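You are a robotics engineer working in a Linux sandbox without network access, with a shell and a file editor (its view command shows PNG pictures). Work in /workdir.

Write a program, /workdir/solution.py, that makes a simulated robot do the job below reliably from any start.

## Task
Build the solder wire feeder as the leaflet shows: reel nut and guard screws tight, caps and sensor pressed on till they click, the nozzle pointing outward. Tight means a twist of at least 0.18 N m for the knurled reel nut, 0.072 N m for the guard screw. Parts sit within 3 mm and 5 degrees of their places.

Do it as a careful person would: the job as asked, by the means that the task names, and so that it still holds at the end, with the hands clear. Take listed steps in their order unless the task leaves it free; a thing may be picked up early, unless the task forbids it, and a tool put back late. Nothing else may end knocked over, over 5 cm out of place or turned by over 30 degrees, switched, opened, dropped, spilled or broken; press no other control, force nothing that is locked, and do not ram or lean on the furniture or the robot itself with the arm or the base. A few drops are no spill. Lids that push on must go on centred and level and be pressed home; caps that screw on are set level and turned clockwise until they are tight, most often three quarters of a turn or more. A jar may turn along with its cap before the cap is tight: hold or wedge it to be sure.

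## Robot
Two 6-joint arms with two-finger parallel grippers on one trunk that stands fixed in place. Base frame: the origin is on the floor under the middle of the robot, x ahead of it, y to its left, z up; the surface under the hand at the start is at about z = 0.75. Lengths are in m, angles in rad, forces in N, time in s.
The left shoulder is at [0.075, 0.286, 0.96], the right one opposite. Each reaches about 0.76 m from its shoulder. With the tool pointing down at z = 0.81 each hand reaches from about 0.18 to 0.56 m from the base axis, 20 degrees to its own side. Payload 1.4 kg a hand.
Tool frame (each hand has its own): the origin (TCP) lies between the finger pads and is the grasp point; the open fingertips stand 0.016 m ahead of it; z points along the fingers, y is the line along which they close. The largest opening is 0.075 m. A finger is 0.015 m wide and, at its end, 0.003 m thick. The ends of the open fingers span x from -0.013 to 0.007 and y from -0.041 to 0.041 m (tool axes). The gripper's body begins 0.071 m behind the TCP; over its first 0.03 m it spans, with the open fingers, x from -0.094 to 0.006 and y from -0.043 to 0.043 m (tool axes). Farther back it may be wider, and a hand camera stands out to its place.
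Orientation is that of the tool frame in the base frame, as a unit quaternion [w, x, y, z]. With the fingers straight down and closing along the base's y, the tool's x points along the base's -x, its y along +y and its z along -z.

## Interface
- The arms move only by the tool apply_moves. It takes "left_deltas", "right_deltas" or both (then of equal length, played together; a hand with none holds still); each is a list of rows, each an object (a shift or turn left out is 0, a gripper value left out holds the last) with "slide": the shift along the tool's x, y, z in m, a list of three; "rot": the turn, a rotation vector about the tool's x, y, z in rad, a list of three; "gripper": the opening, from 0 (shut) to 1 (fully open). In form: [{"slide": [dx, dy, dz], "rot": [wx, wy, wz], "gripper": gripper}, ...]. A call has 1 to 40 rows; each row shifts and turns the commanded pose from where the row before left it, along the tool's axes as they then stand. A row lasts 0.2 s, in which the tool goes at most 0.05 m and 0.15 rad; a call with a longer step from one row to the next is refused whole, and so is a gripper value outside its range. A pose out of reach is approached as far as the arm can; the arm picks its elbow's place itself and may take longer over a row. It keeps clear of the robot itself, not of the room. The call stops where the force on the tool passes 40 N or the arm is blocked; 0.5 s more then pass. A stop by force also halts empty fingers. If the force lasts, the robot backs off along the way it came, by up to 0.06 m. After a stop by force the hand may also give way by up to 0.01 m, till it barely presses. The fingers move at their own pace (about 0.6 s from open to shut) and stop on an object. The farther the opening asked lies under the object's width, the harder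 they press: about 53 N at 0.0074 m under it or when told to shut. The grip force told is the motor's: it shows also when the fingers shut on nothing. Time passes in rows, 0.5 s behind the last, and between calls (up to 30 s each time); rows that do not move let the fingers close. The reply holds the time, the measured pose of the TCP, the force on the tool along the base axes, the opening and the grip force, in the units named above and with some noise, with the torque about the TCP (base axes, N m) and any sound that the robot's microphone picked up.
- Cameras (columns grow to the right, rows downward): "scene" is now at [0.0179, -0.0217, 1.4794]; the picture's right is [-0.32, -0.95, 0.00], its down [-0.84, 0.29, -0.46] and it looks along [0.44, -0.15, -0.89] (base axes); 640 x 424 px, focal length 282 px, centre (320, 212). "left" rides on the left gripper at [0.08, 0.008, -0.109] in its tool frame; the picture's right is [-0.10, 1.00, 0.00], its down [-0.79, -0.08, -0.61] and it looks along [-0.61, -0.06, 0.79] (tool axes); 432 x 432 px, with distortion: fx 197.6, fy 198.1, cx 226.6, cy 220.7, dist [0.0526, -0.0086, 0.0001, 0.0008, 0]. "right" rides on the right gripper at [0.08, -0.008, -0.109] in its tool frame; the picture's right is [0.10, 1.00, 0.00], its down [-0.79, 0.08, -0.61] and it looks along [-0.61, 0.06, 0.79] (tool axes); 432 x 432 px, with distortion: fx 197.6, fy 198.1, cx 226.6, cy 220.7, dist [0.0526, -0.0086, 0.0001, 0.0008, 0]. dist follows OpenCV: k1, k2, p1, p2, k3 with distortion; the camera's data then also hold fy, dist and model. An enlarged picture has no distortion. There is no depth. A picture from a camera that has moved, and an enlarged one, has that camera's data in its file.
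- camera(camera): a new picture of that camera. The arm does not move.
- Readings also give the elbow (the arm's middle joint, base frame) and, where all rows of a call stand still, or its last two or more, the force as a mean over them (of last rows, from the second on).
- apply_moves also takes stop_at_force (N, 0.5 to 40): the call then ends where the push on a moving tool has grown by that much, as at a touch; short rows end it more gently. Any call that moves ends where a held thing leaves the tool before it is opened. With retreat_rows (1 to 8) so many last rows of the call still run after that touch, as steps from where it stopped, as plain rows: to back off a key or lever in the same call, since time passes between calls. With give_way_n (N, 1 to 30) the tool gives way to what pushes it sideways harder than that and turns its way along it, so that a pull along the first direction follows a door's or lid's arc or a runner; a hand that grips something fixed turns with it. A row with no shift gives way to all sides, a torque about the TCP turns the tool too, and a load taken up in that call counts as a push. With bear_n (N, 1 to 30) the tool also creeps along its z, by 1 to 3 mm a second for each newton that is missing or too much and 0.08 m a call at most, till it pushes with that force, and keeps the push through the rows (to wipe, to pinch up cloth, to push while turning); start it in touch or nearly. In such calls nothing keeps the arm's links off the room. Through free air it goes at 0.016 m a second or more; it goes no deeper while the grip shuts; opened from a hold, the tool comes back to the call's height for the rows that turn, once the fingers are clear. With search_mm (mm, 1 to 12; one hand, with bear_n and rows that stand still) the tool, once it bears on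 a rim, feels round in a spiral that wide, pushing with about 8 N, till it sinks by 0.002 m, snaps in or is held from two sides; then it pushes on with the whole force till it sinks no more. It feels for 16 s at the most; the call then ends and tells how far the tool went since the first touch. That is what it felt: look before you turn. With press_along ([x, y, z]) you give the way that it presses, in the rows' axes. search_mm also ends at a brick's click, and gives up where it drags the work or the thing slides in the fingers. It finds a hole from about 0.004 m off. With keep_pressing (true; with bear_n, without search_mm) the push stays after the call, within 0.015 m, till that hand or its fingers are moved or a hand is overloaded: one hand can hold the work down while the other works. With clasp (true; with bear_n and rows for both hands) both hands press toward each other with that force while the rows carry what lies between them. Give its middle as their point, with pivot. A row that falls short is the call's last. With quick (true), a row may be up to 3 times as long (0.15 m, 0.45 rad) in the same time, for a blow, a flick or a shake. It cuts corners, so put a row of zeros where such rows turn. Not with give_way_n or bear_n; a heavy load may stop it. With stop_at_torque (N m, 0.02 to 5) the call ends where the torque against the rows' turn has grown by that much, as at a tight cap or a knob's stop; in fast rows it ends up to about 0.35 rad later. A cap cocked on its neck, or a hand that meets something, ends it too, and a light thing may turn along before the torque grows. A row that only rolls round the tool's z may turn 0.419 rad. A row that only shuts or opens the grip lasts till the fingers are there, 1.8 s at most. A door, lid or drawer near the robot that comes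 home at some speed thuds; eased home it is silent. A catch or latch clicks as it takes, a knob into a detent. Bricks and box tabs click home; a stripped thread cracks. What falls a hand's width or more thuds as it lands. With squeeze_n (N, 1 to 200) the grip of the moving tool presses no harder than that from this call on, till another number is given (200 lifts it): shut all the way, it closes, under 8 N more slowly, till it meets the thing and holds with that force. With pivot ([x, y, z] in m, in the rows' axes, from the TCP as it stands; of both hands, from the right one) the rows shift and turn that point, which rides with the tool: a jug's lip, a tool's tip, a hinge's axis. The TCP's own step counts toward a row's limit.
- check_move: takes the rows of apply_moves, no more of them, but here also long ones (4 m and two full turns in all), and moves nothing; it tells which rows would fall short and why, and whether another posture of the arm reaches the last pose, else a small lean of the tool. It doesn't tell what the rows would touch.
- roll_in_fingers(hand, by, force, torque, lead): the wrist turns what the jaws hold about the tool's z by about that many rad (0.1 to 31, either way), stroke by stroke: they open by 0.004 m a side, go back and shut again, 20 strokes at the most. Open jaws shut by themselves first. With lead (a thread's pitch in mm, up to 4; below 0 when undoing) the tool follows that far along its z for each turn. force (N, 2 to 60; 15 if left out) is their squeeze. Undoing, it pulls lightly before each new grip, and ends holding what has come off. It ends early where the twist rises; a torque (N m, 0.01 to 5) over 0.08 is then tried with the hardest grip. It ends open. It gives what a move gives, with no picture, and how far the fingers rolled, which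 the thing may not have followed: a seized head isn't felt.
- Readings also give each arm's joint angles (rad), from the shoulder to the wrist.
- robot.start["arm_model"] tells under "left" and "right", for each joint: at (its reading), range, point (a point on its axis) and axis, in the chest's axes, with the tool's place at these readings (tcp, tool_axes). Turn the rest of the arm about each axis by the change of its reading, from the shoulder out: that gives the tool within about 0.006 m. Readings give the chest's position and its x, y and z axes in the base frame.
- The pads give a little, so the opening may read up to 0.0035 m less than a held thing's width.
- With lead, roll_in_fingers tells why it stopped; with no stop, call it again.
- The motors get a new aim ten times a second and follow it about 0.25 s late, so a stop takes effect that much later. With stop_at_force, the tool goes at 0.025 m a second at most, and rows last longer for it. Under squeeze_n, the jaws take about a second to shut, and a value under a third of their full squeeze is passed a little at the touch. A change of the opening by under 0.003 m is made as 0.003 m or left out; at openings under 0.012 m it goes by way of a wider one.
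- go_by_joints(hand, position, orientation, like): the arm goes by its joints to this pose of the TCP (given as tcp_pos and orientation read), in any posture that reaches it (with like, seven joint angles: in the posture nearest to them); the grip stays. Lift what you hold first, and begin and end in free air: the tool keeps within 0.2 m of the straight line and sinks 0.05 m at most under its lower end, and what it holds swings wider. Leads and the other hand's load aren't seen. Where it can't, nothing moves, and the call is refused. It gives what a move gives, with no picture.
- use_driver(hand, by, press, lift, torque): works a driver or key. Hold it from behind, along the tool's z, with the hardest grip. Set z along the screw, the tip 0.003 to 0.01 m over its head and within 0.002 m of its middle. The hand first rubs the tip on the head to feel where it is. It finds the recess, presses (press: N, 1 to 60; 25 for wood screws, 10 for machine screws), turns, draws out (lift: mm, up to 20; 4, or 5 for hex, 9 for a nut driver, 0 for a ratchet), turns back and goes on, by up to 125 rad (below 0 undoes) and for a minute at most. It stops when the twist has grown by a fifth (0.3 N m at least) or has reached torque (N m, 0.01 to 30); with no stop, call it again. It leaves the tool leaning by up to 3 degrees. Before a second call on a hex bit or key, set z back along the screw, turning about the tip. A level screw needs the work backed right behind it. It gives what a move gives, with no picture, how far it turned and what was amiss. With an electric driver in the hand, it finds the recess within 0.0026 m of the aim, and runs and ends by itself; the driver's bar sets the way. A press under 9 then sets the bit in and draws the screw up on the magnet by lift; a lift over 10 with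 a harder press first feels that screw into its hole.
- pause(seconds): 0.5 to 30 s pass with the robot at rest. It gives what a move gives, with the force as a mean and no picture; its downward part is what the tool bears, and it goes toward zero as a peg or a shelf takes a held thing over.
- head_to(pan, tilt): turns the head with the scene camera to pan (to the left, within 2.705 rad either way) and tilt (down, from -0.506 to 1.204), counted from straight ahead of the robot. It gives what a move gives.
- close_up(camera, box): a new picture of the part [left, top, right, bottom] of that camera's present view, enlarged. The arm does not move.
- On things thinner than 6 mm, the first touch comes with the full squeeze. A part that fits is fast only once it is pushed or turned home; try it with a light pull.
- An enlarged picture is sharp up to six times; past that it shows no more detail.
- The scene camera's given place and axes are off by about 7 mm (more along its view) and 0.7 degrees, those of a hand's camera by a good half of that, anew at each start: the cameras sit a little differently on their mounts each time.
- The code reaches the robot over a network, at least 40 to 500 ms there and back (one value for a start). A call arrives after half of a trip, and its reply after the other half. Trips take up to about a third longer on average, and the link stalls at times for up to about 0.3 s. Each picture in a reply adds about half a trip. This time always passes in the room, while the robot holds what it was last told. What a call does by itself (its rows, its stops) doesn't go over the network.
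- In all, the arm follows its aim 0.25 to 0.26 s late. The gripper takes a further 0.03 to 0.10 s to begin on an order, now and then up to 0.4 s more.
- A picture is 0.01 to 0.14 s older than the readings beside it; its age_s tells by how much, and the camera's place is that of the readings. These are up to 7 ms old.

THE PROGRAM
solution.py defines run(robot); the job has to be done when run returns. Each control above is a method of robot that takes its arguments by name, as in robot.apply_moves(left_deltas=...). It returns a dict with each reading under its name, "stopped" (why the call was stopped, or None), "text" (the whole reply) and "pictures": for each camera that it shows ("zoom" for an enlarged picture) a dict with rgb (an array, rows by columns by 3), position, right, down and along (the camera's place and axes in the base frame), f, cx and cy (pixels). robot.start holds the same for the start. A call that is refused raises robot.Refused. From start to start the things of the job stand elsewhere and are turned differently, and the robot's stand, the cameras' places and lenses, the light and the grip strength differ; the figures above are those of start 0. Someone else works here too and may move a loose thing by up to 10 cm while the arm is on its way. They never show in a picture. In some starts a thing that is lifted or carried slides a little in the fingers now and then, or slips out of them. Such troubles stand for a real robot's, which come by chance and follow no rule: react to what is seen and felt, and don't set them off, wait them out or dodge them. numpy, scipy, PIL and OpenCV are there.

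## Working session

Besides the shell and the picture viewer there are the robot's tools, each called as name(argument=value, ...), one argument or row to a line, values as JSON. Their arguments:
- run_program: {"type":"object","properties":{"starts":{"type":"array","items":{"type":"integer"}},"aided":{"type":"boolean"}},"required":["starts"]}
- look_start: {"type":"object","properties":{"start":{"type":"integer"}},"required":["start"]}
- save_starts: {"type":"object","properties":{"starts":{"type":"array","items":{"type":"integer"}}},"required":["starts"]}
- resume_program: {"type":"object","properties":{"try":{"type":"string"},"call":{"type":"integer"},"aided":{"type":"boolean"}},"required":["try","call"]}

Start 0 reads:
time_s: 0.0
left_tcp_pos: [0.2648, 0.0685, 0.9862]
left_orientation: [0.0, 0.004, 1.0, -0.004]
left_ft_force: [0.1, 0.5, 0.0]
left_torque: [-0.01, -0.01, 0.0]
left_gripper_width: 0.075
left_grip_force: 0.0
left_joint angles: [0.747, 0.253, 0.0, 1.513, 1.368, 1.566, 0.742]
left_elbow: [0.1229, 0.2411, 1.2161]
right_tcp_pos: [0.3006, -0.1458, 0.986]
right_orientation: [0.001, -0.001, 1.0, 0.002]
right_ft_force: [-1.5, 0.2, 0.2]
right_torque: [-0.01, -0.01, 0.02]
right_gripper_width: 0.075
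right_grip_force: 0.1
right_joint angles: [0.496, 0.194, 0.0, 1.588, 1.356, 1.567, 0.492]
right_elbow: [0.1219, -0.266, 1.2188]
chest position: [-0.0, 0.0, 0.9602]
chest axes: [[1.0, -0.0004, 0.0], [0.0004, 1.0, 0.0], [0.0, 0.0, 1.0]]
head pan, tilt: [-0.328, 1.091]
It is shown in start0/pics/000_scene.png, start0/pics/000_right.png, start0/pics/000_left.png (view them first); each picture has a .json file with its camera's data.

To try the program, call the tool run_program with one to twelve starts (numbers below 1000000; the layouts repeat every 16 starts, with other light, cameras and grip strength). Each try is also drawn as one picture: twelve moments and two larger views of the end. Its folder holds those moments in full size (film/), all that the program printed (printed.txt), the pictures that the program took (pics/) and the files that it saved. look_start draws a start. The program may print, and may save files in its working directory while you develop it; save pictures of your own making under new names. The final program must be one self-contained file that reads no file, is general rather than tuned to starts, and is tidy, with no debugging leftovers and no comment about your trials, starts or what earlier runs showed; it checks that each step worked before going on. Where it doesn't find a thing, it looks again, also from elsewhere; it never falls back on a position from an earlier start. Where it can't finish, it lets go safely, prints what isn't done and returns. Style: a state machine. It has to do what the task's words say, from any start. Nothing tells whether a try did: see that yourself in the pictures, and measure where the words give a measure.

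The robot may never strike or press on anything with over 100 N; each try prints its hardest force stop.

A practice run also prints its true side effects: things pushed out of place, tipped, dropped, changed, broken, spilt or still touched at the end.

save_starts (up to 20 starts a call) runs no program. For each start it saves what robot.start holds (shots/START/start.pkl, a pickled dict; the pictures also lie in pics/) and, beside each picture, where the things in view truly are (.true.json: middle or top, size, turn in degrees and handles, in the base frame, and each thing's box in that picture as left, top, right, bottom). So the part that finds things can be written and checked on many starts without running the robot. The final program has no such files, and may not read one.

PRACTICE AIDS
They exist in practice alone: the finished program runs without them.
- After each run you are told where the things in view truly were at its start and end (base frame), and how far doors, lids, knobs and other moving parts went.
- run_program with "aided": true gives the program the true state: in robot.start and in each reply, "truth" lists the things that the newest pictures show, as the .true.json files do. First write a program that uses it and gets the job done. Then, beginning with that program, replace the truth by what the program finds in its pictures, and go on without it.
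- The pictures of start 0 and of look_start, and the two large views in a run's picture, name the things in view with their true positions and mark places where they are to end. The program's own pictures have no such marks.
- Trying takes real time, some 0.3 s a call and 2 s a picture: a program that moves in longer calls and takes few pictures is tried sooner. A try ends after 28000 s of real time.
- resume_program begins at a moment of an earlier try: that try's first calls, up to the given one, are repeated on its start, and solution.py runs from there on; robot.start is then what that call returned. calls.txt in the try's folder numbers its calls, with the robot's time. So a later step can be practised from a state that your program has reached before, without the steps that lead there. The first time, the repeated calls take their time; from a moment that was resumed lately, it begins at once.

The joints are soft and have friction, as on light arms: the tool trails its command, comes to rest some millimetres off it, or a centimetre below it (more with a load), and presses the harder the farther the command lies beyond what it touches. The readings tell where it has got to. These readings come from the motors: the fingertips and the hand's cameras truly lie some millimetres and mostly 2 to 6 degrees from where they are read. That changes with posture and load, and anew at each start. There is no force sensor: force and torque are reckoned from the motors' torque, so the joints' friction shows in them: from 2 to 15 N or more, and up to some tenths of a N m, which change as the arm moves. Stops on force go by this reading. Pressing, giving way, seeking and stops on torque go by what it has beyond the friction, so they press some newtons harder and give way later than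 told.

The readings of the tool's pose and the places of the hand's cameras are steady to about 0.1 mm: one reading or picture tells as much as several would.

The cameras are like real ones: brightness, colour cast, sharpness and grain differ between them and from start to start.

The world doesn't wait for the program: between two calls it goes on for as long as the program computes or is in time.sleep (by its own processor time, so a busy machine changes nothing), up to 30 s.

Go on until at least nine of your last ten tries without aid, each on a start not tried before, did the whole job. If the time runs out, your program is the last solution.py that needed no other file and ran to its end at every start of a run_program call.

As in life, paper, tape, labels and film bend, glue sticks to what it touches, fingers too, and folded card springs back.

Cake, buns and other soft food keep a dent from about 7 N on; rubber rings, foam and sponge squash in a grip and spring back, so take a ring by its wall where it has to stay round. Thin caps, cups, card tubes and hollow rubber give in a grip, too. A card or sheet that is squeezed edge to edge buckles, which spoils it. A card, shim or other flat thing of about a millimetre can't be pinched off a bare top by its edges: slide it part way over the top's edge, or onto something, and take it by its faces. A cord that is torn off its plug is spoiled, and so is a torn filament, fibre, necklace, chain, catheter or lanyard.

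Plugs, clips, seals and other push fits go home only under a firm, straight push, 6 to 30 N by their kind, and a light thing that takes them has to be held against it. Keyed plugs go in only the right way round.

```bash
cd /workdir; ls -laR . | head -50; cat start0/pics/*.json; nproc; free -g; python3 -c "import cv2, scipy, numpy; print(cv2.__version__, scipy.__version__, numpy.__version__)"
```

```text
.:
total 16
drwxr-xr-x  4 agent agent 4096 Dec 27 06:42 .
drwxr-xr-x 22 root  root  4096 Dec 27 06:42 ..
drwxr-xr-x  2 agent agent 4096 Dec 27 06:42 pics
drwxr-xr-x  3 agent agent 4096 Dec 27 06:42 start0

./pics:
total 8
drwxr-xr-x 2 agent agent 4096 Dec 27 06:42 .
drwxr-xr-x 4 agent agent 4096 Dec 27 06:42 ..

./start0:
total 12
drwxr-xr-x 3 agent agent 4096 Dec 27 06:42 .
drwxr-xr-x 4 agent agent 4096 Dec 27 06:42 ..
drwxr-xr-x 2 agent agent 4096 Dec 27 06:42 pics

./start0/pics:
total 996
drwxr-xr-x 2 agent agent   4096 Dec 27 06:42 .
drwxr-xr-x 3 agent agent   4096 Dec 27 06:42 ..
-rw-r--r-- 1 agent agent    276 Jan  1  1970 000_left.json
-rw-r--r-- 1 agent agent 290785 Jan  1  1970 000_left.png
-rw-r--r-- 1 agent agent    277 Jan  1  1970 000_right.json
-rw-r--r-- 1 agent agent 297494 Jan  1  1970 000_right.png
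-rw-r--r-- 1 agent agent    198 Jan  1  1970 000_scene.json
-rw-r--r-- 1 agent agent 407994 Jan  1  1970 000_scene.png
{"position": [0.1843, 0.0784, 1.095], "right": [0.1045, 0.9945, -0.0101], "down": [0.7868, -0.0765, 0.6124], "along": [0.6083, -0.0719, -0.7905], "f": 197.6, "cx": 226.6, "cy": 220.7, "fy": 198.1, "dist": [0.0526, -0.0086, 0.0001, 0.0008, 0], "model": "radial", "age_s": 0.04}{"position": [0.2206, -0.1534, 1.0949], "right": [-0.0983, 0.9952, 0.0041], "down": [0.7867, 0.0752, 0.6128], "along": [0.6095, 0.0635, -0.7903], "f": 197.6, "cx": 226.6, "cy": 220.7, "fy": 198.1, "dist": [0.0526, -0.0086, 0.0001, 0.0008, 0], "model": "radial", "age_s": 0.036}{"position": [0.0179, -0.0217, 1.4794], "right": [-0.3222, -0.9467, 0.0], "down": [-0.84, 0.2859, -0.4612], "along": [0.4366, -0.1486, -0.8873], "f": 282.2, "cx": 320.0, "cy": 212.0, "age_s": 0.042}2
               total        used        free      shared  buff/cache   available
Mem:               3           0           3           0           0           3
Swap:              0           0           0
4.12.0 1.16.1 2.3.5
```

View /workdir/start0/pics/000_scene.png

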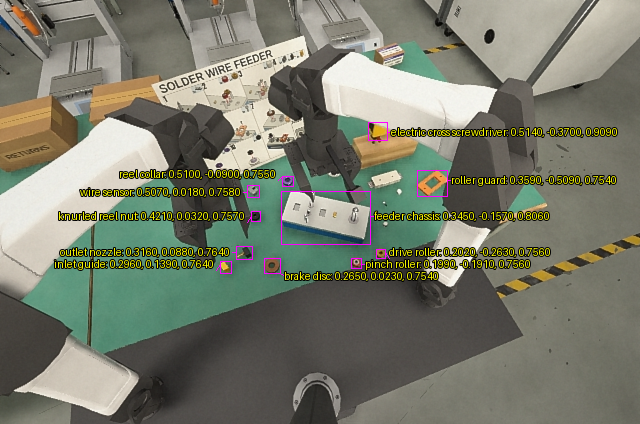

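View /workdir/start0/pics/000_right.png

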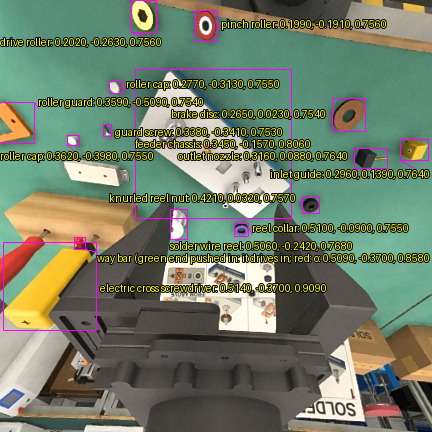

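View /workdir/start0/pics/000_left.png

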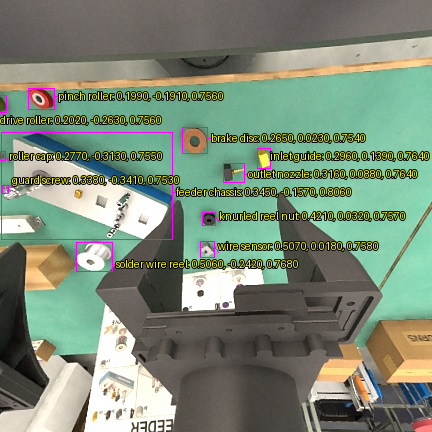

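save_starts(
  starts=[0,1,2,3,4,5,6,7,8,9,10,11,12,13,14,15],
)

```text
shots/0: start.pkl, pics/000_scene.true.json, pics/000_right.true.json, pics/000_left.true.json
shots/1: start.pkl, pics/000_scene.true.json, pics/000_right.true.json, pics/000_left.true.json
shots/2: start.pkl, pics/000_scene.true.json, pics/000_right.true.json, pics/000_left.true.json
shots/3: start.pkl, pics/000_scene.true.json, pics/000_right.true.json, pics/000_left.true.json
shots/4: start.pkl, pics/000_scene.true.json, pics/000_right.true.json, pics/000_left.true.json
shots/5: start.pkl, pics/000_scene.true.json, pics/000_right.true.json, pics/000_left.true.json
shots/6: start.pkl, pics/000_scene.true.json, pics/000_right.true.json, pics/000_left.true.json
shots/7: start.pkl, pics/000_scene.true.json, pics/000_right.true.json, pics/000_left.true.json
shots/8: start.pkl, pics/000_scene.true.json, pics/000_right.true.json, pics/000_left.true.json
shots/9: start.pkl, pics/000_scene.true.json, pics/000_right.true.json, pics/000_left.true.json
shots/10: start.pkl, pics/000_scene.true.json, pics/000_right.true.json, pics/000_left.true.json
shots/11: start.pkl, pics/000_scene.true.json, pics/000_right.true.json, pics/000_left.true.json
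shots/12: start.pkl, pics/000_scene.true.json, pics/000_right.true.json, pics/000_left.true.json
shots/13: start.pkl, pics/000_scene.true.json, pics/000_right.true.json, pics/000_left.true.json
shots/14: start.pkl, pics/000_scene.true.json, pics/000_right.true.json, pics/000_left.true.json
shots/15: start.pkl, pics/000_scene.true.json, pics/000_right.true.json, pics/000_left.true.json
```

look_start(
  start=1,
)

```text
time_s: 0.0
left_tcp_pos: [0.2677, 0.0603, 0.986]
left_orientation: [0.004, 0.003, 1.0, -0.001]
left_ft_force: [-1.0, 0.3, -0.1]
left_torque: [0.03, -0.02, 0.02]
left_gripper_width: 0.0749
left_grip_force: 0.2
left_joint angles: [0.763, 0.286, 0.0, 1.473, 1.377, 1.574, 0.757]
left_elbow: [0.128, 0.2351, 1.2128]
right_tcp_pos: [0.21, -0.5074, 1.0124]
right_orientation: [-0.002, 0.002, 1.0, -0.004]
right_ft_force: [1.2, -0.1, 0.3]
right_torque: [-0.02, 0.0, -0.02]
right_gripper_width: 0.0749
right_grip_force: 0.0
right_joint angles: [-0.813, 0.047, 0.0, 1.649, 1.44, 1.58, -0.812]
right_elbow: [0.0819, -0.3239, 1.224]
chest position: [-0.0001, -0.0, 0.9602]
chest axes: [[1.0, -0.0004, 0.0], [0.0004, 1.0, 0.0], [0.0, 0.0, 1.0]]
head pan, tilt: [-0.079, 1.131]
pictures: runs/002_start1/pics/000_scene.png, runs/002_start1/pics/000_right.png, runs/002_start1/pics/000_left.png
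```

```bash
cd /workdir; ls -R shots/0 runs; cat shots/0/pics/000_scene.true.json; echo; cat shots/0/pics/000_right.true.json; python3 -c "
import pickle
s=pickle.load(open('shots/0/start.pkl','rb'))
for k,v in s.items():
    if k!='pictures': print(k,':',v)
for k,v in s['pictures'].items():
    print(k,{a:(b if a!='rgb' else b.shape) for a,b in v.items()})
"
```

```text
runs:
002_start1

runs/002_start1:
pics

runs/002_start1/pics:
000_left.json
000_left.png
000_right.json
000_right.png
000_scene.json
000_scene.png

shots/0:
pics
start.pkl

shots/0/pics:
000_left.json
000_left.png
000_left.true.json
000_right.json
000_right.png
000_right.true.json
000_scene.json
000_scene.png
000_scene.true.json
{"time_s": 0.0, "things": [{"name": "feeder chassis", "centre": [0.345, -0.157, 0.806], "size": [0.23, 0.096, 0.112], "yaw": 57.0, "tilt": 0, "foot_top_z": [0.75, 0.862], "box": [281, 191, 370, 244]}, {"name": "brake disc", "centre": [0.265, 0.023, 0.754], "size": [0.04, 0.04, 0.008], "yaw": 34.0, "tilt": 0, "foot_top_z": [0.75, 0.758], "box": [264, 258, 280, 273]}, {"name": "solder wire reel", "centre": [0.506, -0.242, 0.768], "size": [0.056, 0.056, 0.036], "yaw": 106.0, "tilt": 0, "foot_top_z": [0.75, 0.786]}, {"name": "reel collar", "centre": [0.51, -0.09, 0.755], "size": [0.032, 0.032, 0.01], "yaw": -80.0, "tilt": 0, "foot_top_z": [0.75, 0.76], "box": [282, 176, 293, 186]}, {"name": "drive roller", "centre": [0.202, -0.263, 0.756], "size": [0.024, 0.024, 0.012], "yaw": 149.0, "tilt": 0, "foot_top_z": [0.75, 0.762], "box": [376, 249, 385, 258]}, {"name": "pinch roller", "centre": [0.199, -0.191, 0.756], "size": [0.024, 0.024, 0.012], "yaw": 81.0, "tilt": 0, "foot_top_z": [0.75, 0.762], "box": [351, 258, 361, 268]}, {"name": "inlet guide", "centre": [0.296, 0.139, 0.764], "size":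 [0.014, 0.022, 0.028], "yaw": -72.0, "tilt": 0, "foot_top_z": [0.75, 0.778], "box": [220, 261, 231, 273]}, {"name": "outlet nozzle", "centre": [0.316, 0.088, 0.764], "size": [0.037, 0.022, 0.028], "yaw": 99.0, "tilt": 0, "foot_top_z": [0.75, 0.778], "box": [236, 246, 252, 259]}, {"name": "roller guard", "centre": [0.359, -0.509, 0.754], "size": [0.046, 0.092, 0.008], "yaw": -161.0, "tilt": 0, "foot_top_z": [0.75, 0.758], "box": [417, 170, 447, 196]}, {"name": "knurled reel nut", "centre": [0.421, 0.032, 0.757], "size": [0.028, 0.028, 0.015], "yaw": 78.0, "tilt": 0, "foot_top_z": [0.75, 0.765], "box": [251, 211, 260, 221]}, {"name": "roller cap", "centre": [0.277, -0.313, 0.755], "size": [0.013, 0.013, 0.01], "yaw": 87.0, "tilt": 0, "foot_top_z": [0.75, 0.76]}, {"name": "roller cap", "centre": [0.362, -0.398, 0.755], "size": [0.013, 0.013, 0.01], "yaw": 100.0, "tilt": 0, "foot_top_z": [0.75, 0.76]}, {"name": "wire sensor", "centre": [0.507, 0.018, 0.758], "size": [0.016, 0.028, 0.022], "yaw": 120.0, "tilt": 90, "foot_top_z": [0.75, 0.766], "box": [247, 185, 259, 197]}, {"name": "guard screw", "centre": [0.338, -0.341, 0.753], "size": [0.009, 0.009, 0.016], "yaw": 145.0, "tilt": 78, "foot_top_z": [0.746, 0.761]}, {"name": "electric cross screwdriver", "centre": [0.514, -0.37, 0.909], "size": [0.042, 0.042, 0.134], "yaw": -90.0, "tilt": 0, "foot_top_z": [0.842, 0.976], "box": [368, 122, 387, 140]}, {"name": "way bar (green end pushed in: it drives in; red: o", "centre": [0.509, -0.37, 0.858], "moves": "slides", "axis": [-1.0, 0.0, -0.01], "now": 0.005, "shut_open": [-0.005, 0.005]}]}
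{"time_s": 0.0, "things": [{"name": "feeder chassis", "centre": [0.345, -0.157, 0.806], "size": [0.23, 0.096, 0.112], "yaw": 57.0, "tilt": 0, "foot_top_z": [0.75, 0.862], "box": [135, 69, 291, 218]}, {"name": "brake disc", "centre": [0.265, 0.023, 0.754], "size": [0.04, 0.04, 0.008], "yaw": 34.0, "tilt": 0, "foot_top_z": [0.75, 0.758], "box": [332, 98, 365, 131]}, {"name": "solder wire reel", "centre": [0.506, -0.242, 0.768], "size": [0.056, 0.056, 0.036], "yaw": 106.0, "tilt": 0, "foot_top_z": [0.75, 0.786], "box": [170, 209, 187, 239]}, {"name": "reel collar", "centre": [0.51, -0.09, 0.755], "size": [0.032, 0.032, 0.01], "yaw": -80.0, "tilt": 0, "foot_top_z": [0.75, 0.76], "box": [234, 223, 248, 236]}, {"name": "drive roller", "centre": [0.202, -0.263, 0.756], "size": [0.024, 0.024, 0.012], "yaw": 149.0, "tilt": 0, "foot_top_z": [0.75, 0.762], "box": [131, 0, 156, 32]}, {"name": "pinch roller", "centre": [0.199, -0.191, 0.756], "size": [0.024, 0.024, 0.012], "yaw": 81.0, "tilt": 0, "foot_top_z": [0.75, 0.762], "box": [195, 10, 217, 41]}, {"name": "inlet guide", "centre": [0.296, 0.139, 0.764], "size": [0.014, 0.022, 0.028], "yaw": -72.0, "tilt": 0, "foot_top_z": [0.75, 0.778], "box": [400, 139, 428, 160]}, {"name": "outlet nozzle", "centre": [0.316, 0.088, 0.764], "size": [0.037, 0.022, 0.028], "yaw": 99.0, "tilt": 0, "foot_top_z": [0.75, 0.778], "box": [354, 148, 387, 168]}, {"name": "roller guard", "centre": [0.359, -0.509, 0.754], "size": [0.046, 0.092, 0.008], "yaw": -161.0, "tilt": 0, "foot_top_z": [0.75, 0.758], "box": [-2, 102, 34, 143]}, {"name": "knurled reel nut", "centre": [0.421, 0.032, 0.757], "size": [0.028, 0.028, 0.015], "yaw": 78.0, "tilt": 0, "foot_top_z": [0.75, 0.765], "box": [302, 197, 319, 213]}, {"name": "roller cap", "centre": [0.277, -0.313, 0.755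], "size": [0.013, 0.013, 0.01], "yaw": 87.0, "tilt": 0, "foot_top_z": [0.75, 0.76], "box": [109, 81, 122, 93]}, {"name": "roller cap", "centre": [0.362, -0.398, 0.755], "size": [0.013, 0.013, 0.01], "yaw": 100.0, "tilt": 0, "foot_top_z": [0.75, 0.76], "box": [67, 135, 79, 145]}, {"name": "wire sensor", "centre": [0.507, 0.018, 0.758], "size": [0.016, 0.028, 0.022], "yaw": 120.0, "tilt": 90, "foot_top_z": [0.75, 0.766]}, {"name": "guard screw", "centre": [0.338, -0.341, 0.753], "size": [0.009, 0.009, 0.016], "yaw": 145.0, "tilt": 78, "foot_top_z": [0.746, 0.761], "box": [103, 124, 111, 136]}, {"name": "electric cross screwdriver", "centre": [0.514, -0.37, 0.909], "size": [0.042, 0.042, 0.134], "yaw": -90.0, "tilt": 0, "foot_top_z": [0.842, 0.976], "box": [3, 242, 96, 330]}, {"name": "way bar (green end pushed in: it drives in; red: o", "centre": [0.509, -0.37, 0.858], "moves": "slides", "axis": [-1.0, 0.0, -0.01], "now": 0.005, "shut_open": [-0.005, 0.005], "box": [74, 237, 85, 249]}]}stopped : None
text : time_s: 0.0
left_tcp_pos: [0.2648, 0.0685, 0.9862]
left_orientation: [0.0, 0.004, 1.0, -0.004]
left_ft_force: [0.1, 0.5, 0.0]
left_torque: [-0.01, -0.01, 0.0]
left_gripper_width: 0.075
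left_grip_force: 0.0
left_joint angles: [0.747, 0.253, 0.0, 1.513, 1.368, 1.566, 0.742]
left_elbow: [0.1229, 0.2411, 1.2161]
right_tcp_pos: [0.3006, -0.1458, 0.986]
right_orientation: [0.001, -0.001, 1.0, 0.002]
right_ft_force: [-1.5, 0.2, 0.2]
right_torque: [-0.01, -0.01, 0.02]
right_gripper_width: 0.075
right_grip_force: 0.1
right_joint angles: [0.496, 0.194, 0.0, 1.588, 1.356, 1.567, 0.492]
right_elbow: [0.1219, -0.266, 1.2188]
chest position: [-0.0, 0.0, 0.9602]
chest axes: [[1.0, -0.0004, 0.0], [0.0004, 1.0, 0.0], [0.0, 0.0, 1.0]]
head pan, tilt: [-0.328, 1.091]
time_s : 0.0
left_tcp_pos : [0.2648, 0.0685, 0.9862]
left_orientation : [0.0, 0.004, 1.0, -0.004]
left_ft_force : [0.1, 0.5, 0.0]
left_torque : [-0.01, -0.01, 0.0]
left_gripper_width : 0.075
left_grip_force : 0.0
left_joint angles : [0.747, 0.253, 0.0, 1.513, 1.368, 1.566, 0.742]
left_elbow : [0.1229, 0.2411, 1.2161]
right_tcp_pos : [0.3006, -0.1458, 0.986]
right_orientation : [0.001, -0.001, 1.0, 0.002]
right_ft_force : [-1.5, 0.2, 0.2]
right_torque : [-0.01, -0.01, 0.02]
right_gripper_width : 0.075
right_grip_force : 0.1
right_joint angles : [0.496, 0.194, 0.0, 1.588, 1.356, 1.567, 0.492]
right_elbow : [0.1219, -0.266, 1.2188]
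chest position : [-0.0, 0.0, 0.9602]
chest axes : [[1.0, -0.0004, 0.0], [0.0004, 1.0, 0.0], [0.0, 0.0, 1.0]]
head pan, tilt : [-0.328, 1.091]
arm_model : {'left': {'at': [0.74735, 0.25377, 0.0, 1.51355, 1.36799, 1.56486, 0.74159], 'range': [[-2.58309, 3.01942], [-1.53589, 2.05949], [0.0, 0.0], [0.03491, 3.05433], [-1.53589, 1.53589], [0.03491, 3.10669], [-2.05949, 2.05949]], 'point': [[0.06, 0.3, -0.0409], [0.0747, 0.2864, 0.0], [0.0747, 0.2864, 0.0], [0.1233, 0.2413, 0.2555], [0.3081, 0.0701, 0.2665], [0.3374, 0.0429, 0.1928], [0.3085, 0.0694, 0.1572]], 'axis': [[0.0, 0.0, -1.0], [0.6797, 0.7335, 0.0], [0.0, 0.0, 0.0], [0.6797, 0.7335, 0.0], [0.6797, 0.7335, 0.0], [0.7335, -0.6797, 0.0063], [-0.0005, 0.0087, 1.0]], 'slides': [False, False, False, False, False, False, False], 'tcp': [0.2645, 0.0686, 0.0262], 'tool_axes': [[-1.0, 0.0058, -0.0006], [0.0058, 0.9999, -0.0087], [0.0005, -0.0087, -1.0]]}, 'right': {'at': [0.4948, 0.19303, 0.0, 1.58912, 1.3556, 1.56661, 0.49288], 'range': [[-2.58309, 3.01942], [-1.53589, 2.05949], [0.0, 0.0], [0.03491, 3.05433], [-1.53589, 1.53589], [0.03491, 3.10669], [-2.05949, 2.05949]], 'point': [[0.06, -0.3, -0.0409], [0.0776, -0.2905, 0.0], [0.0776, -0.2905, 0.0], [0.1222, -0.2664, 0.2591], [0.3441, -0.1467, 0.2664], [0.3791, -0.1278, 0.1925], [0.3444, -0.1464, 0.1571]], 'axis': [[0.0, 0.0, 1.0], [-0.4749, 0.88, 0.0], [0.0, 0.0, 0.0], [-0.4749, 0.88, 0.0], [-0.4749, 0.88, 0.0], [-0.88, -0.4749, -0.0039], [0.0014, 0.0055, -1.0]], 'slides': [False, False, False, False, False, False, False], 'tcp': [0.3006, -0.1457, 0.026], 'tool_axes': [[-1.0, -0.002, -0.0014], [-0.002, 1.0, 0.0055], [0.0014, 0.0055, -1.0]]}}
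scene {'position': array([ 0.0179, -0.0217,  1.4794]), 'right': array([-0.3222, -0.9467,  0.    ]), 'down': array([-0.84  ,  0.2859, -0.4612]), 'along': array([ 0.4366, -0.1486, -0.8873]), 'f': 282.2, 'cx': 320.0, 'cy': 212.0, 'age_s': 0.042, 'rgb': (424, 640, 3)}
right {'position': array([ 0.2206, -0.1534,  1.0949]), 'right': array([-0.0983,  0.9952,  0.0041]), 'down': array([0.7867, 0.0752, 0.6128]), 'along': array([ 0.6095,  0.0635, -0.7903]), 'f': 197.6, 'cx': 226.6, 'cy': 220.7, 'fy': 198.1, 'dist': array([ 0.0526, -0.0086,  0.0001,  0.0008,  0.    ]), 'model': 'radial', 'age_s': 0.036, 'rgb': (432, 432, 3)}
left {'position': array([0.1843, 0.0784, 1.095 ]), 'right': array([ 0.1045,  0.9945, -0.0101]), 'down': array([ 0.7868, -0.0765,  0.6124]), 'along': array([ 0.6083, -0.0719, -0.7905]), 'f': 197.6, 'cx': 226.6, 'cy': 220.7, 'fy': 198.1, 'dist': array([ 0.0526, -0.0086,  0.0001,  0.0008,  0.    ]), 'model': 'radial', 'age_s': 0.04, 'rgb': (432, 432, 3)}
```

View /workdir/runs/002_start1/pics/000_scene.png

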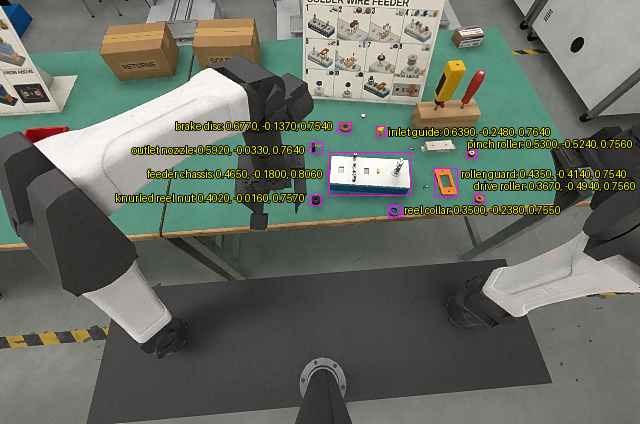

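```bash
cd /workdir; cat > solution.py <<'E'
def run(robot):
    r=robot.close_up(camera="scene", box=[295,0,455,110])
    print(r['text'])
    print({k:(v if k!='rgb' else v.shape) for k,v in r['pictures']['zoom'].items()})
    r=robot.head_to(pan=-0.25, tilt=0.65)
    print(r['text'])
    print(r['pictures'].keys())
    r=robot.close_up(camera="scene", box=[260,120,420,260])
    print(r['text'])
E
python3 - <<'E'
import json,glob
for s in range(16):
    t=json.load(open(f'shots/{s}/pics/000_scene.true.json'))
    print('--',s)
    for o in t['things']:
        print('  ',o['name'][:24].ljust(24),o['centre'],o.get('size'),o.get('yaw'),o.get('tilt'),o.get('now',''))
E
```

```text
-- 0
   feeder chassis           [0.345, -0.157, 0.806] [0.23, 0.096, 0.112] 57.0 0 
   brake disc               [0.265, 0.023, 0.754] [0.04, 0.04, 0.008] 34.0 0 
   solder wire reel         [0.506, -0.242, 0.768] [0.056, 0.056, 0.036] 106.0 0 
   reel collar              [0.51, -0.09, 0.755] [0.032, 0.032, 0.01] -80.0 0 
   drive roller             [0.202, -0.263, 0.756] [0.024, 0.024, 0.012] 149.0 0 
   pinch roller             [0.199, -0.191, 0.756] [0.024, 0.024, 0.012] 81.0 0 
   inlet guide              [0.296, 0.139, 0.764] [0.014, 0.022, 0.028] -72.0 0 
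   outlet nozzle            [0.316, 0.088, 0.764] [0.037, 0.022, 0.028] 99.0 0 
   roller guard             [0.359, -0.509, 0.754] [0.046, 0.092, 0.008] -161.0 0 
   knurled reel nut         [0.421, 0.032, 0.757] [0.028, 0.028, 0.015] 78.0 0 
   roller cap               [0.277, -0.313, 0.755] [0.013, 0.013, 0.01] 87.0 0 
   roller cap               [0.362, -0.398, 0.755] [0.013, 0.013, 0.01] 100.0 0 
   wire sensor              [0.507, 0.018, 0.758] [0.016, 0.028, 0.022] 120.0 90 
   guard screw              [0.338, -0.341, 0.753] [0.009, 0.009, 0.016] 145.0 78 
   electric cross screwdriv [0.514, -0.37, 0.909] [0.042, 0.042, 0.134] -90.0 0 
   way bar (green end pushe [0.509, -0.37, 0.858] None None None 0.005
-- 1
   feeder chassis           [0.465, -0.18, 0.806] [0.23, 0.096, 0.112] 81.0 0 
   brake disc               [0.677, -0.137, 0.754] [0.04, 0.04, 0.008] 67.0 0 
   solder wire reel         [0.686, 0.119, 0.768] [0.056, 0.056, 0.036] -75.0 0 
   reel collar              [0.35, -0.238, 0.755] [0.032, 0.032, 0.01] -167.0 0 
   drive roller             [0.367, -0.494, 0.756] [0.024, 0.024, 0.012] -8.0 0 
   pinch roller             [0.53, -0.524, 0.756] [0.024, 0.024, 0.012] -30.0 0 
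   inlet guide              [0.639, -0.248, 0.764] [0.014, 0.022, 0.028] -133.0 0 
   outlet nozzle            [0.592, -0.033, 0.764] [0.037, 0.022, 0.028] -91.0 0 
   roller guard             [0.435, -0.414, 0.754] [0.046, 0.092, 0.008] -90.0 0 
   knurled reel nut         [0.402, -0.016, 0.757] [0.028, 0.028, 0.015] 50.0 0 
   roller cap               [0.575, -0.54, 0.755] [0.013, 0.013, 0.01] -172.0 0 
   wire sensor              [0.459, 0.102, 0.758] [0.016, 0.028, 0.022] -141.0 90 
   guard screw              [0.422, -0.348, 0.753] [0.009, 0.009, 0.016] 155.0 78 
-- 2
   feeder chassis           [0.41, -0.144, 0.806] [0.23, 0.096, 0.112] -88.0 0 
   brake disc               [0.234, 0.043, 0.754] [0.04, 0.04, 0.008] 33.0 0 
   solder wire reel         [0.534, -0.147, 0.768] [0.056, 0.056, 0.036] 125.0 0 
   reel collar              [0.303, -0.09, 0.755] [0.032, 0.032, 0.01] -42.0 0 
   drive roller             [0.513, -0.031, 0.756] [0.024, 0.024, 0.012] 23.0 0 
   pinch roller             [0.505, -0.236, 0.756] [0.024, 0.024, 0.012] 152.0 0 
   inlet guide              [0.454, 0.026, 0.764] [0.014, 0.022, 0.028] 178.0 0 
   outlet nozzle            [0.487, 0.081, 0.764] [0.037, 0.022, 0.028] -131.0 0 
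   roller guard             [0.31, -0.419, 0.754] [0.046, 0.092, 0.008] 0.0 0 
   knurled reel nut         [0.338, 0.279, 0.757] [0.028, 0.028, 0.015] 46.0 0 
   roller cap               [0.295, 0.054, 0.755] [0.013, 0.013, 0.01] 21.0 0 
   roller cap               [0.232, -0.151, 0.755] [0.013, 0.013, 0.01] 61.0 0 
   wire sensor              [0.339, 0.015, 0.758] [0.016, 0.028, 0.022] 70.0 90 
   guard screw              [0.277, -0.039, 0.753] [0.009, 0.009, 0.016] 7.0 78 
   guard screw              [0.377, -0.523, 0.753] [0.009, 0.009, 0.016] 53.0 78 
   electric cross screwdriv [0.514, -0.32, 0.909] [0.042, 0.042, 0.134] -90.0 0 
-- 3
   feeder chassis           [0.445, -0.145, 0.806] [0.23, 0.096, 0.112] -1.0 0 
   brake disc               [0.354, 0.034, 0.754] [0.04, 0.04, 0.008] 12.0 0 
   solder wire reel         [0.484, 0.037, 0.768] [0.056, 0.056, 0.036] 86.0 0 
   reel collar              [0.359, -0.037, 0.755] [0.032, 0.032, 0.01] -1.0 0 
   drive roller             [0.296, -0.375, 0.756] [0.024, 0.024, 0.012] -90.0 0 
   pinch roller             [0.494, -0.229, 0.756] [0.024, 0.024, 0.012] 65.0 0 
   inlet guide              [0.456, 0.246, 0.764] [0.014, 0.022, 0.028] -26.0 0 
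   outlet nozzle            [0.539, 0.154, 0.764] [0.037, 0.022, 0.028] 64.0 0 
   roller guard             [0.241, -0.409, 0.754] [0.046, 0.092, 0.008] -5.0 0 
   knurled reel nut         [0.269, -0.009, 0.757] [0.028, 0.028, 0.015] 165.0 0 
   roller cap               [0.362, -0.265, 0.755] [0.013, 0.013, 0.01] -124.0 0 
   roller cap               [0.422, -0.433, 0.755] [0.013, 0.013, 0.01] -102.0 0 
   wire sensor              [0.368, 0.105, 0.758] [0.016, 0.028, 0.022] 51.0 90 
   guard screw              [0.224, -0.17, 0.753] [0.009, 0.009, 0.016] 109.0 78 
   guard screw              [0.413, 0.051, 0.753] [0.009, 0.009, 0.016] 123.0 78 
   electric cross screwdriv [0.514, -0.32, 0.909] [0.042, 0.042, 0.134] -90.0 0 
-- 4
   feeder chassis           [0.445, -0.212, 0.806] [0.23, 0.096, 0.112] -90.0 0 
   brake disc               [0.309, -0.224, 0.754] [0.04, 0.04, 0.008] 178.0 0 
   solder wire reel         [0.581, -0.057, 0.768] [0.056, 0.056, 0.036] 80.0 0 
   reel collar              [0.442, 0.004, 0.755] [0.032, 0.032, 0.01] 77.0 0 
   drive roller             [0.484, -0.528, 0.756] [0.024, 0.024, 0.012] -147.0 0 
   pinch roller             [0.363, -0.235, 0.756] [0.024, 0.024, 0.012] 39.0 0 
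   inlet guide              [0.266, -0.168, 0.764] [0.014, 0.022, 0.028] 122.0 0 
   outlet nozzle            [0.584, -0.273, 0.764] [0.037, 0.022, 0.028] -138.0 0 
   roller guard             [0.382, -0.392, 0.754] [0.046, 0.092, 0.008] 85.0 0 
   knurled reel nut         [0.491, -0.053, 0.757] [0.028, 0.028, 0.015] 109.0 0 
   roller cap               [0.326, -0.285, 0.755] [0.013, 0.013, 0.01] 57.0 0 
   wire sensor              [0.358, -0.023, 0.758] [0.016, 0.028, 0.022] 53.0 90 
   guard screw              [0.581, -0.144, 0.753] [0.009, 0.009, 0.016] -45.0 78 
   electric cross screwdriv [0.564, -0.42, 0.909] [0.042, 0.042, 0.134] -90.0 0 
   cross screwdriver        [0.565, -0.503, 0.851] [0.032, 0.028, 0.19] -90.0 1 
-- 5
   feeder chassis           [0.462, -0.236, 0.806] [0.23, 0.096, 0.112] 10.0 0 
   brake disc               [0.435, -0.024, 0.754] [0.04, 0.04, 0.008] 148.0 0 
   solder wire reel         [0.26, -0.129, 0.768] [0.056, 0.056, 0.036] 53.0 0 
   reel collar              [0.307, -0.284, 0.755] [0.032, 0.032, 0.01] -88.0 0 
   drive roller             [0.295, -0.211, 0.756] [0.024, 0.024, 0.012] 140.0 0 
   pinch roller             [0.341, -0.378, 0.756] [0.024, 0.024, 0.012] 52.0 0 
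   inlet guide              [0.486, 0.161, 0.764] [0.014, 0.022, 0.028] 148.0 0 
   outlet nozzle            [0.564, -0.125, 0.764] [0.037, 0.022, 0.028] -31.0 0 
   roller guard             [0.274, -0.545, 0.754] [0.046, 0.092, 0.008] -40.0 0 
   knurled reel nut         [0.413, -0.134, 0.757] [0.028, 0.028, 0.015] -163.0 0 
   roller cap               [0.408, -0.463, 0.755] [0.013, 0.013, 0.01] -58.0 0 
   roller cap               [0.369, -0.424, 0.755] [0.013, 0.013, 0.01] -44.0 0 
   wire sensor              [0.344, -0.135, 0.758] [0.016, 0.028, 0.022] 97.0 90 
   electric cross screwdriv [0.514, -0.37, 0.909] [0.042, 0.042, 0.134] -90.0 0 
   way bar (green end pushe [0.509, -0.37, 0.858] None None None 0.005
   electric cross screwdriv [0.515, -0.37, 0.805] None None None -0.0
-- 6
   feeder chassis           [0.56, -0.227, 0.806] [0.23, 0.096, 0.112] 125.0 0 
   brake disc               [0.554, 0.08, 0.754] [0.04, 0.04, 0.008] -107.0 0 
   solder wire reel         [0.44, 0.046, 0.768] [0.056, 0.056, 0.036] 127.0 0 
   reel collar              [0.467, 0.122, 0.755] [0.032, 0.032, 0.01] 167.0 0 
   drive roller             [0.373, -0.179, 0.756] [0.024, 0.024, 0.012] 31.0 0 
   pinch roller             [0.327, -0.286, 0.756] [0.024, 0.024, 0.012] -45.0 0 
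   inlet guide              [0.624, -0.033, 0.764] [0.014, 0.022, 0.028] 176.0 0 
   outlet nozzle            [0.667, 0.111, 0.764] [0.037, 0.022, 0.028] 169.0 0 
   roller guard             [0.4, -0.537, 0.754] [0.046, 0.092, 0.008] 140.0 0 
   knurled reel nut         [0.356, -0.115, 0.757] [0.028, 0.028, 0.015] -168.0 0 
   roller cap               [0.412, -0.365, 0.755] [0.013, 0.013, 0.01] -82.0 0 
   roller cap               [0.405, -0.309, 0.755] [0.013, 0.013, 0.01] 14.0 0 
   wire sensor              [0.412, -0.062, 0.758] [0.016, 0.028, 0.022] 57.0 90 
   guard screw              [0.469, -0.487, 0.753] [0.009, 0.009, 0.016] 119.0 78 
   guard screw              [0.562, -0.451, 0.753] [0.009, 0.009, 0.016] 154.0 78 
   electric cross screwdriv [0.614, -0.42, 0.909] [0.042, 0.042, 0.134] -90.0 0 
-- 7
   feeder chassis           [0.484, -0.067, 0.806] [0.23, 0.096, 0.112] 143.0 0 
   brake disc               [0.399, 0.215, 0.754] [0.04, 0.04, 0.008] 147.0 0 
   solder wire reel         [0.548, 0.122, 0.768] [0.056, 0.056, 0.036] -58.0 0 
   reel collar              [0.535, 0.268, 0.755] [0.032, 0.032, 0.01] 63.0 0 
   drive roller             [0.472, -0.354, 0.756] [0.024, 0.024, 0.012] -90.0 0 
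   pinch roller             [0.599, -0.347, 0.756] [0.024, 0.024, 0.012] -114.0 0 
   inlet guide              [0.643, 0.015, 0.764] [0.014, 0.022, 0.028] 171.0 0 
   outlet nozzle            [0.664, -0.036, 0.764] [0.037, 0.022, 0.028] 156.0 0 
   roller guard             [0.551, -0.525, 0.754] [0.046, 0.092, 0.008] 90.0 0 
   knurled reel nut         [0.657, 0.069, 0.757] [0.028, 0.028, 0.015] -7.0 0 
   roller cap               [0.488, -0.272, 0.755] [0.013, 0.013, 0.01] -101.0 0 
   roller cap               [0.428, -0.222, 0.755] [0.013, 0.013, 0.01] -150.0 0 
   wire sensor              [0.422, 0.127, 0.758] [0.016, 0.028, 0.022] -87.0 90 
   guard screw              [0.471, -0.222, 0.753] [0.009, 0.009, 0.016] 22.0 78 
   guard screw              [0.527, -0.354, 0.753] [0.009, 0.009, 0.016] -72.0 78 
   cross screwdriver        [0.665, -0.403, 0.851] [0.032, 0.028, 0.19] -90.0 1 
-- 8
   feeder chassis           [0.48, 0.001, 0.806] [0.23, 0.096, 0.112] 39.0 0 
   brake disc               [0.414, 0.378, 0.754] [0.04, 0.04, 0.008] 136.0 0 
   solder wire reel         [0.229, 0.201, 0.768] [0.056, 0.056, 0.036] -116.0 0 
   reel collar              [0.304, 0.058, 0.755] [0.032, 0.032, 0.01] 15.0 0 
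   drive roller             [0.382, 0.21, 0.756] [0.024, 0.024, 0.012] 19.0 0 
   pinch roller             [0.374, 0.088, 0.756] [0.024, 0.024, 0.012] -179.0 0 
   inlet guide              [0.288, 0.247, 0.764] [0.014, 0.022, 0.028] 69.0 0 
   outlet nozzle            [0.497, 0.205, 0.764] [0.037, 0.022, 0.028] 28.0 0 
   roller guard             [0.502, -0.197, 0.754] [0.046, 0.092, 0.008] -134.0 0 
   knurled reel nut         [0.301, 0.311, 0.757] [0.028, 0.028, 0.015] -37.0 0 
   roller cap               [0.609, -0.175, 0.755] [0.013, 0.013, 0.01] 49.0 0 
   roller cap               [0.576, -0.144, 0.755] [0.013, 0.013, 0.01] -93.0 0 
   wire sensor              [0.321, 0.353, 0.758] [0.016, 0.028, 0.022] 50.0 90 
   feeder leaflet           [0.633, 0.395, 0.883] [0.42, 0.193, 0.265] -47.0 0 
-- 9
   feeder chassis           [0.552, -0.18, 0.806] [0.23, 0.096, 0.112] -4.0 0 
   brake disc               [0.635, 0.163, 0.754] [0.04, 0.04, 0.008] -12.0 0 
   solder wire reel         [0.471, 0.076, 0.768] [0.056, 0.056, 0.036] 121.0 0 
   reel collar              [0.396, 0.189, 0.755] [0.032, 0.032, 0.01] 165.0 0 
   drive roller             [0.355, 0.093, 0.756] [0.024, 0.024, 0.012] -163.0 0 
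   pinch roller             [0.391, -0.405, 0.756] [0.024, 0.024, 0.012] 31.0 0 
   inlet guide              [0.617, -0.055, 0.764] [0.014, 0.022, 0.028] -170.0 0 
   outlet nozzle            [0.589, 0.016, 0.764] [0.037, 0.022, 0.028] 144.0 0 
   roller guard             [0.327, -0.178, 0.754] [0.046, 0.092, 0.008] 5.0 0 
   knurled reel nut         [0.495, 0.217, 0.757] [0.028, 0.028, 0.015] 114.0 0 
   roller cap               [0.397, -0.16, 0.755] [0.013, 0.013, 0.01] 124.0 0 
   roller cap               [0.449, -0.02, 0.755] [0.013, 0.013, 0.01] -109.0 0 
   wire sensor              [0.488, -0.079, 0.758] [0.016, 0.028, 0.022] -42.0 90 
   guard screw              [0.326, -0.295, 0.753] [0.009, 0.009, 0.016] 176.0 78 
   electric cross screwdriv [0.614, -0.32, 0.909] [0.042, 0.042, 0.134] -90.0 0 
   way bar (green end pushe [0.609, -0.32, 0.858] None None None 0.005
-- 10
   feeder chassis           [0.461, -0.128, 0.806] [0.23, 0.096, 0.112] 31.0 0 
   brake disc               [0.217, 0.102, 0.754] [0.04, 0.04, 0.008] -153.0 0 
   solder wire reel         [0.355, 0.103, 0.768] [0.056, 0.056, 0.036] -87.0 0 
   reel collar              [0.569, 0.156, 0.755] [0.032, 0.032, 0.01] 58.0 0 
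   drive roller             [0.279, -0.316, 0.756] [0.024, 0.024, 0.012] -176.0 0 
   pinch roller             [0.305, -0.199, 0.756] [0.024, 0.024, 0.012] -53.0 0 
   inlet guide              [0.291, -0.02, 0.764] [0.014, 0.022, 0.028] -88.0 0 
   outlet nozzle            [0.487, 0.13, 0.764] [0.037, 0.022, 0.028] -71.0 0 
   roller guard             [0.282, -0.413, 0.754] [0.046, 0.092, 0.008] 139.0 0 
   knurled reel nut         [0.474, 0.002, 0.757] [0.028, 0.028, 0.015] 84.0 0 
   roller cap               [0.3, -0.489, 0.755] [0.013, 0.013, 0.01] 168.0 0 
   roller cap               [0.217, -0.29, 0.755] [0.013, 0.013, 0.01] -17.0 0 
   wire sensor              [0.304, 0.234, 0.758] [0.016, 0.028, 0.022] 104.0 90 
   guard screw              [0.356, -0.435, 0.753] [0.009, 0.009, 0.016] -83.0 78 
   guard screw              [0.349, -0.262, 0.753] [0.009, 0.009, 0.016] 170.0 78 
   electric cross screwdriv [0.514, -0.32, 0.909] [0.042, 0.042, 0.134] -90.0 0 
-- 11
   feeder chassis           [0.335, -0.232, 0.806] [0.23, 0.096, 0.112] -10.0 0 
   brake disc               [0.556, 0.042, 0.754] [0.04, 0.04, 0.008] 153.0 0 
   solder wire reel         [0.424, 0.046, 0.768] [0.056, 0.056, 0.036] -142.0 0 
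   reel collar              [0.493, -0.112, 0.755] [0.032, 0.032, 0.01] -21.0 0 
   drive roller             [0.267, -0.509, 0.756] [0.024, 0.024, 0.012] -131.0 0 
   pinch roller             [0.393, -0.097, 0.756] [0.024, 0.024, 0.012] -106.0 0 
   inlet guide              [0.38, -0.035, 0.764] [0.014, 0.022, 0.028] -61.0 0 
   outlet nozzle            [0.48, 0.127, 0.764] [0.037, 0.022, 0.028] 163.0 0 
   roller guard             [0.359, -0.562, 0.754] [0.046, 0.092, 0.008] 147.0 0 
   knurled reel nut         [0.46, 0.196, 0.757] [0.028, 0.028, 0.015] 153.0 0 
   roller cap               [0.314, -0.327, 0.755] [0.013, 0.013, 0.01] 152.0 0 
   roller cap               [0.235, -0.121, 0.755] [0.013, 0.013, 0.01] 51.0 0 
   wire sensor              [0.289, 0.065, 0.758] [0.016, 0.028, 0.022] 150.0 90 
   guard screw              [0.286, -0.367, 0.753] [0.009, 0.009, 0.016] 160.0 78 
   electric cross screwdriv [0.514, -0.37, 0.909] [0.042, 0.042, 0.134] -90.0 0 
   cross screwdriver        [0.515, -0.453, 0.851] [0.032, 0.028, 0.19] -90.0 1 
-- 12
   feeder chassis           [0.418, -0.284, 0.806] [0.23, 0.096, 0.112] 176.0 0 
   brake disc               [0.519, -0.168, 0.754] [0.04, 0.04, 0.008] 90.0 0 
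   solder wire reel         [0.619, -0.19, 0.768] [0.056, 0.056, 0.036] -25.0 0 
   reel collar              [0.441, 0.008, 0.755] [0.032, 0.032, 0.01] 12.0 0 
   drive roller             [0.443, -0.158, 0.756] [0.024, 0.024, 0.012] 28.0 0 
   pinch roller             [0.473, -0.415, 0.756] [0.024, 0.024, 0.012] -47.0 0 
   inlet guide              [0.479, 0.056, 0.764] [0.014, 0.022, 0.028] -114.0 0 
   outlet nozzle            [0.361, 0.036, 0.764] [0.037, 0.022, 0.028] 34.0 0 
   roller guard             [0.437, -0.544, 0.754] [0.046, 0.092, 0.008] 169.0 0 
   knurled reel nut         [0.357, -0.105, 0.757] [0.028, 0.028, 0.015] -54.0 0 
   roller cap               [0.414, -0.207, 0.755] [0.013, 0.013, 0.01] -90.0 0 
   roller cap               [0.341, -0.194, 0.755] [0.013, 0.013, 0.01] 63.0 0 
   wire sensor              [0.437, -0.068, 0.758] [0.016, 0.028, 0.022] -120.0 90 
   guard screw              [0.375, -0.547, 0.753] [0.009, 0.009, 0.016] -144.0 78 
   electric cross screwdriv [0.614, -0.42, 0.909] [0.042, 0.042, 0.134] -90.0 0 
   way bar (green end pushe [0.609, -0.42, 0.858] None None None 0.005
-- 13
   feeder chassis           [0.388, -0.169, 0.806] [0.23, 0.096, 0.112] -96.0 0 
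   brake disc               [0.325, 0.115, 0.754] [0.04, 0.04, 0.008] -39.0 0 
   solder wire reel         [0.223, -0.11, 0.768] [0.056, 0.056, 0.036] 26.0 0 
   reel collar              [0.491, -0.037, 0.755] [0.032, 0.032, 0.01] 92.0 0 
   drive roller             [0.49, -0.184, 0.756] [0.024, 0.024, 0.012] -105.0 0 
   pinch roller             [0.249, -0.193, 0.756] [0.024, 0.024, 0.012] 131.0 0 
   inlet guide              [0.239, 0.004, 0.764] [0.014, 0.022, 0.028] 69.0 0 
   outlet nozzle            [0.238, 0.158, 0.764] [0.037, 0.022, 0.028] -115.0 0 
   roller guard             [0.341, -0.512, 0.754] [0.046, 0.092, 0.008] -5.0 0 
   knurled reel nut         [0.435, 0.06, 0.757] [0.028, 0.028, 0.015] -168.0 0 
   roller cap               [0.363, -0.315, 0.755] [0.013, 0.013, 0.01] -171.0 0 
   roller cap               [0.281, -0.328, 0.755] [0.013, 0.013, 0.01] 103.0 0 
   wire sensor              [0.332, 0.191, 0.758] [0.016, 0.028, 0.022] 78.0 90 
   guard screw              [0.374, 0.018, 0.753] [0.009, 0.009, 0.016] 128.0 78 
   guard screw              [0.314, -0.371, 0.753] [0.009, 0.009, 0.016] 82.0 78 
   electric cross screwdriv [0.514, -0.37, 0.909] [0.042, 0.042, 0.134] -90.0 0 
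-- 14
   feeder chassis           [0.525, -0.134, 0.806] [0.23, 0.096, 0.112] 177.0 0 
   brake disc               [0.608, 0.008, 0.754] [0.04, 0.04, 0.008] -86.0 0 
   solder wire reel         [0.601, 0.278, 0.768] [0.056, 0.056, 0.036] -91.0 0 
   reel collar              [0.402, 0.276, 0.755] [0.032, 0.032, 0.01] 150.0 0 
   drive roller             [0.403, -0.382, 0.756] [0.024, 0.024, 0.012] -173.0 0 
   pinch roller             [0.524, -0.409, 0.756] [0.024, 0.024, 0.012] -84.0 0 
   inlet guide              [0.447, 0.028, 0.764] [0.014, 0.022, 0.028] -75.0 0 
   outlet nozzle            [0.626, 0.111, 0.764] [0.037, 0.022, 0.028] -66.0 0 
   roller guard             [0.513, -0.514, 0.754] [0.046, 0.092, 0.008] -46.0 0 
   knurled reel nut         [0.366, 0.031, 0.757] [0.028, 0.028, 0.015] -137.0 0 
   roller cap               [0.329, -0.203, 0.755] [0.013, 0.013, 0.01] -125.0 0 
   roller cap               [0.374, -0.304, 0.755] [0.013, 0.013, 0.01] -19.0 0 
   wire sensor              [0.444, 0.103, 0.758] [0.016, 0.028, 0.022] -76.0 90 
   cross screwdriver        [0.615, -0.403, 0.851] [0.032, 0.028, 0.19] -90.0 1 
   electric cross screwdriv [0.614, -0.32, 0.909] [0.042, 0.042, 0.134] -90.0 0 
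   way bar (green end pushe [0.609, -0.32, 0.858] None None None 0.005
-- 15
   feeder chassis           [0.454, -0.034, 0.806] [0.23, 0.096, 0.112] -90.0 0 
   brake disc               [0.413, 0.32, 0.754] [0.04, 0.04, 0.008] -156.0 0 
   solder wire reel         [0.488, 0.219, 0.768] [0.056, 0.056, 0.036] -16.0 0 
   reel collar              [0.403, 0.164, 0.755] [0.032, 0.032, 0.01] 115.0 0 
   drive roller             [0.31, -0.192, 0.756] [0.024, 0.024, 0.012] -165.0 0 
   pinch roller             [0.381, -0.232, 0.756] [0.024, 0.024, 0.012] 38.0 0 
   inlet guide              [0.539, 0.285, 0.764] [0.014, 0.022, 0.028] 41.0 0 
   outlet nozzle            [0.315, -0.073, 0.764] [0.037, 0.022, 0.028] 39.0 0 
   roller guard             [0.312, -0.346, 0.754] [0.046, 0.092, 0.008] 123.0 0 
   knurled reel nut         [0.296, 0.071, 0.757] [0.028, 0.028, 0.015] -43.0 0 
   roller cap               [0.536, -0.07, 0.755] [0.013, 0.013, 0.01] 177.0 0 
   roller cap               [0.564, 0.042, 0.755] [0.013, 0.013, 0.01] -45.0 0 
   wire sensor              [0.268, 0.143, 0.758] [0.016, 0.028, 0.022] -75.0 90 
   guard screw              [0.577, -0.14, 0.753] [0.009, 0.009, 0.016] -167.0 78 
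   guard screw              [0.413, -0.4, 0.753] [0.009, 0.009, 0.016] -97.0 78 
   cross screwdriver        [0.565, -0.353, 0.851] [0.032, 0.028, 0.19] -90.0 1 
```

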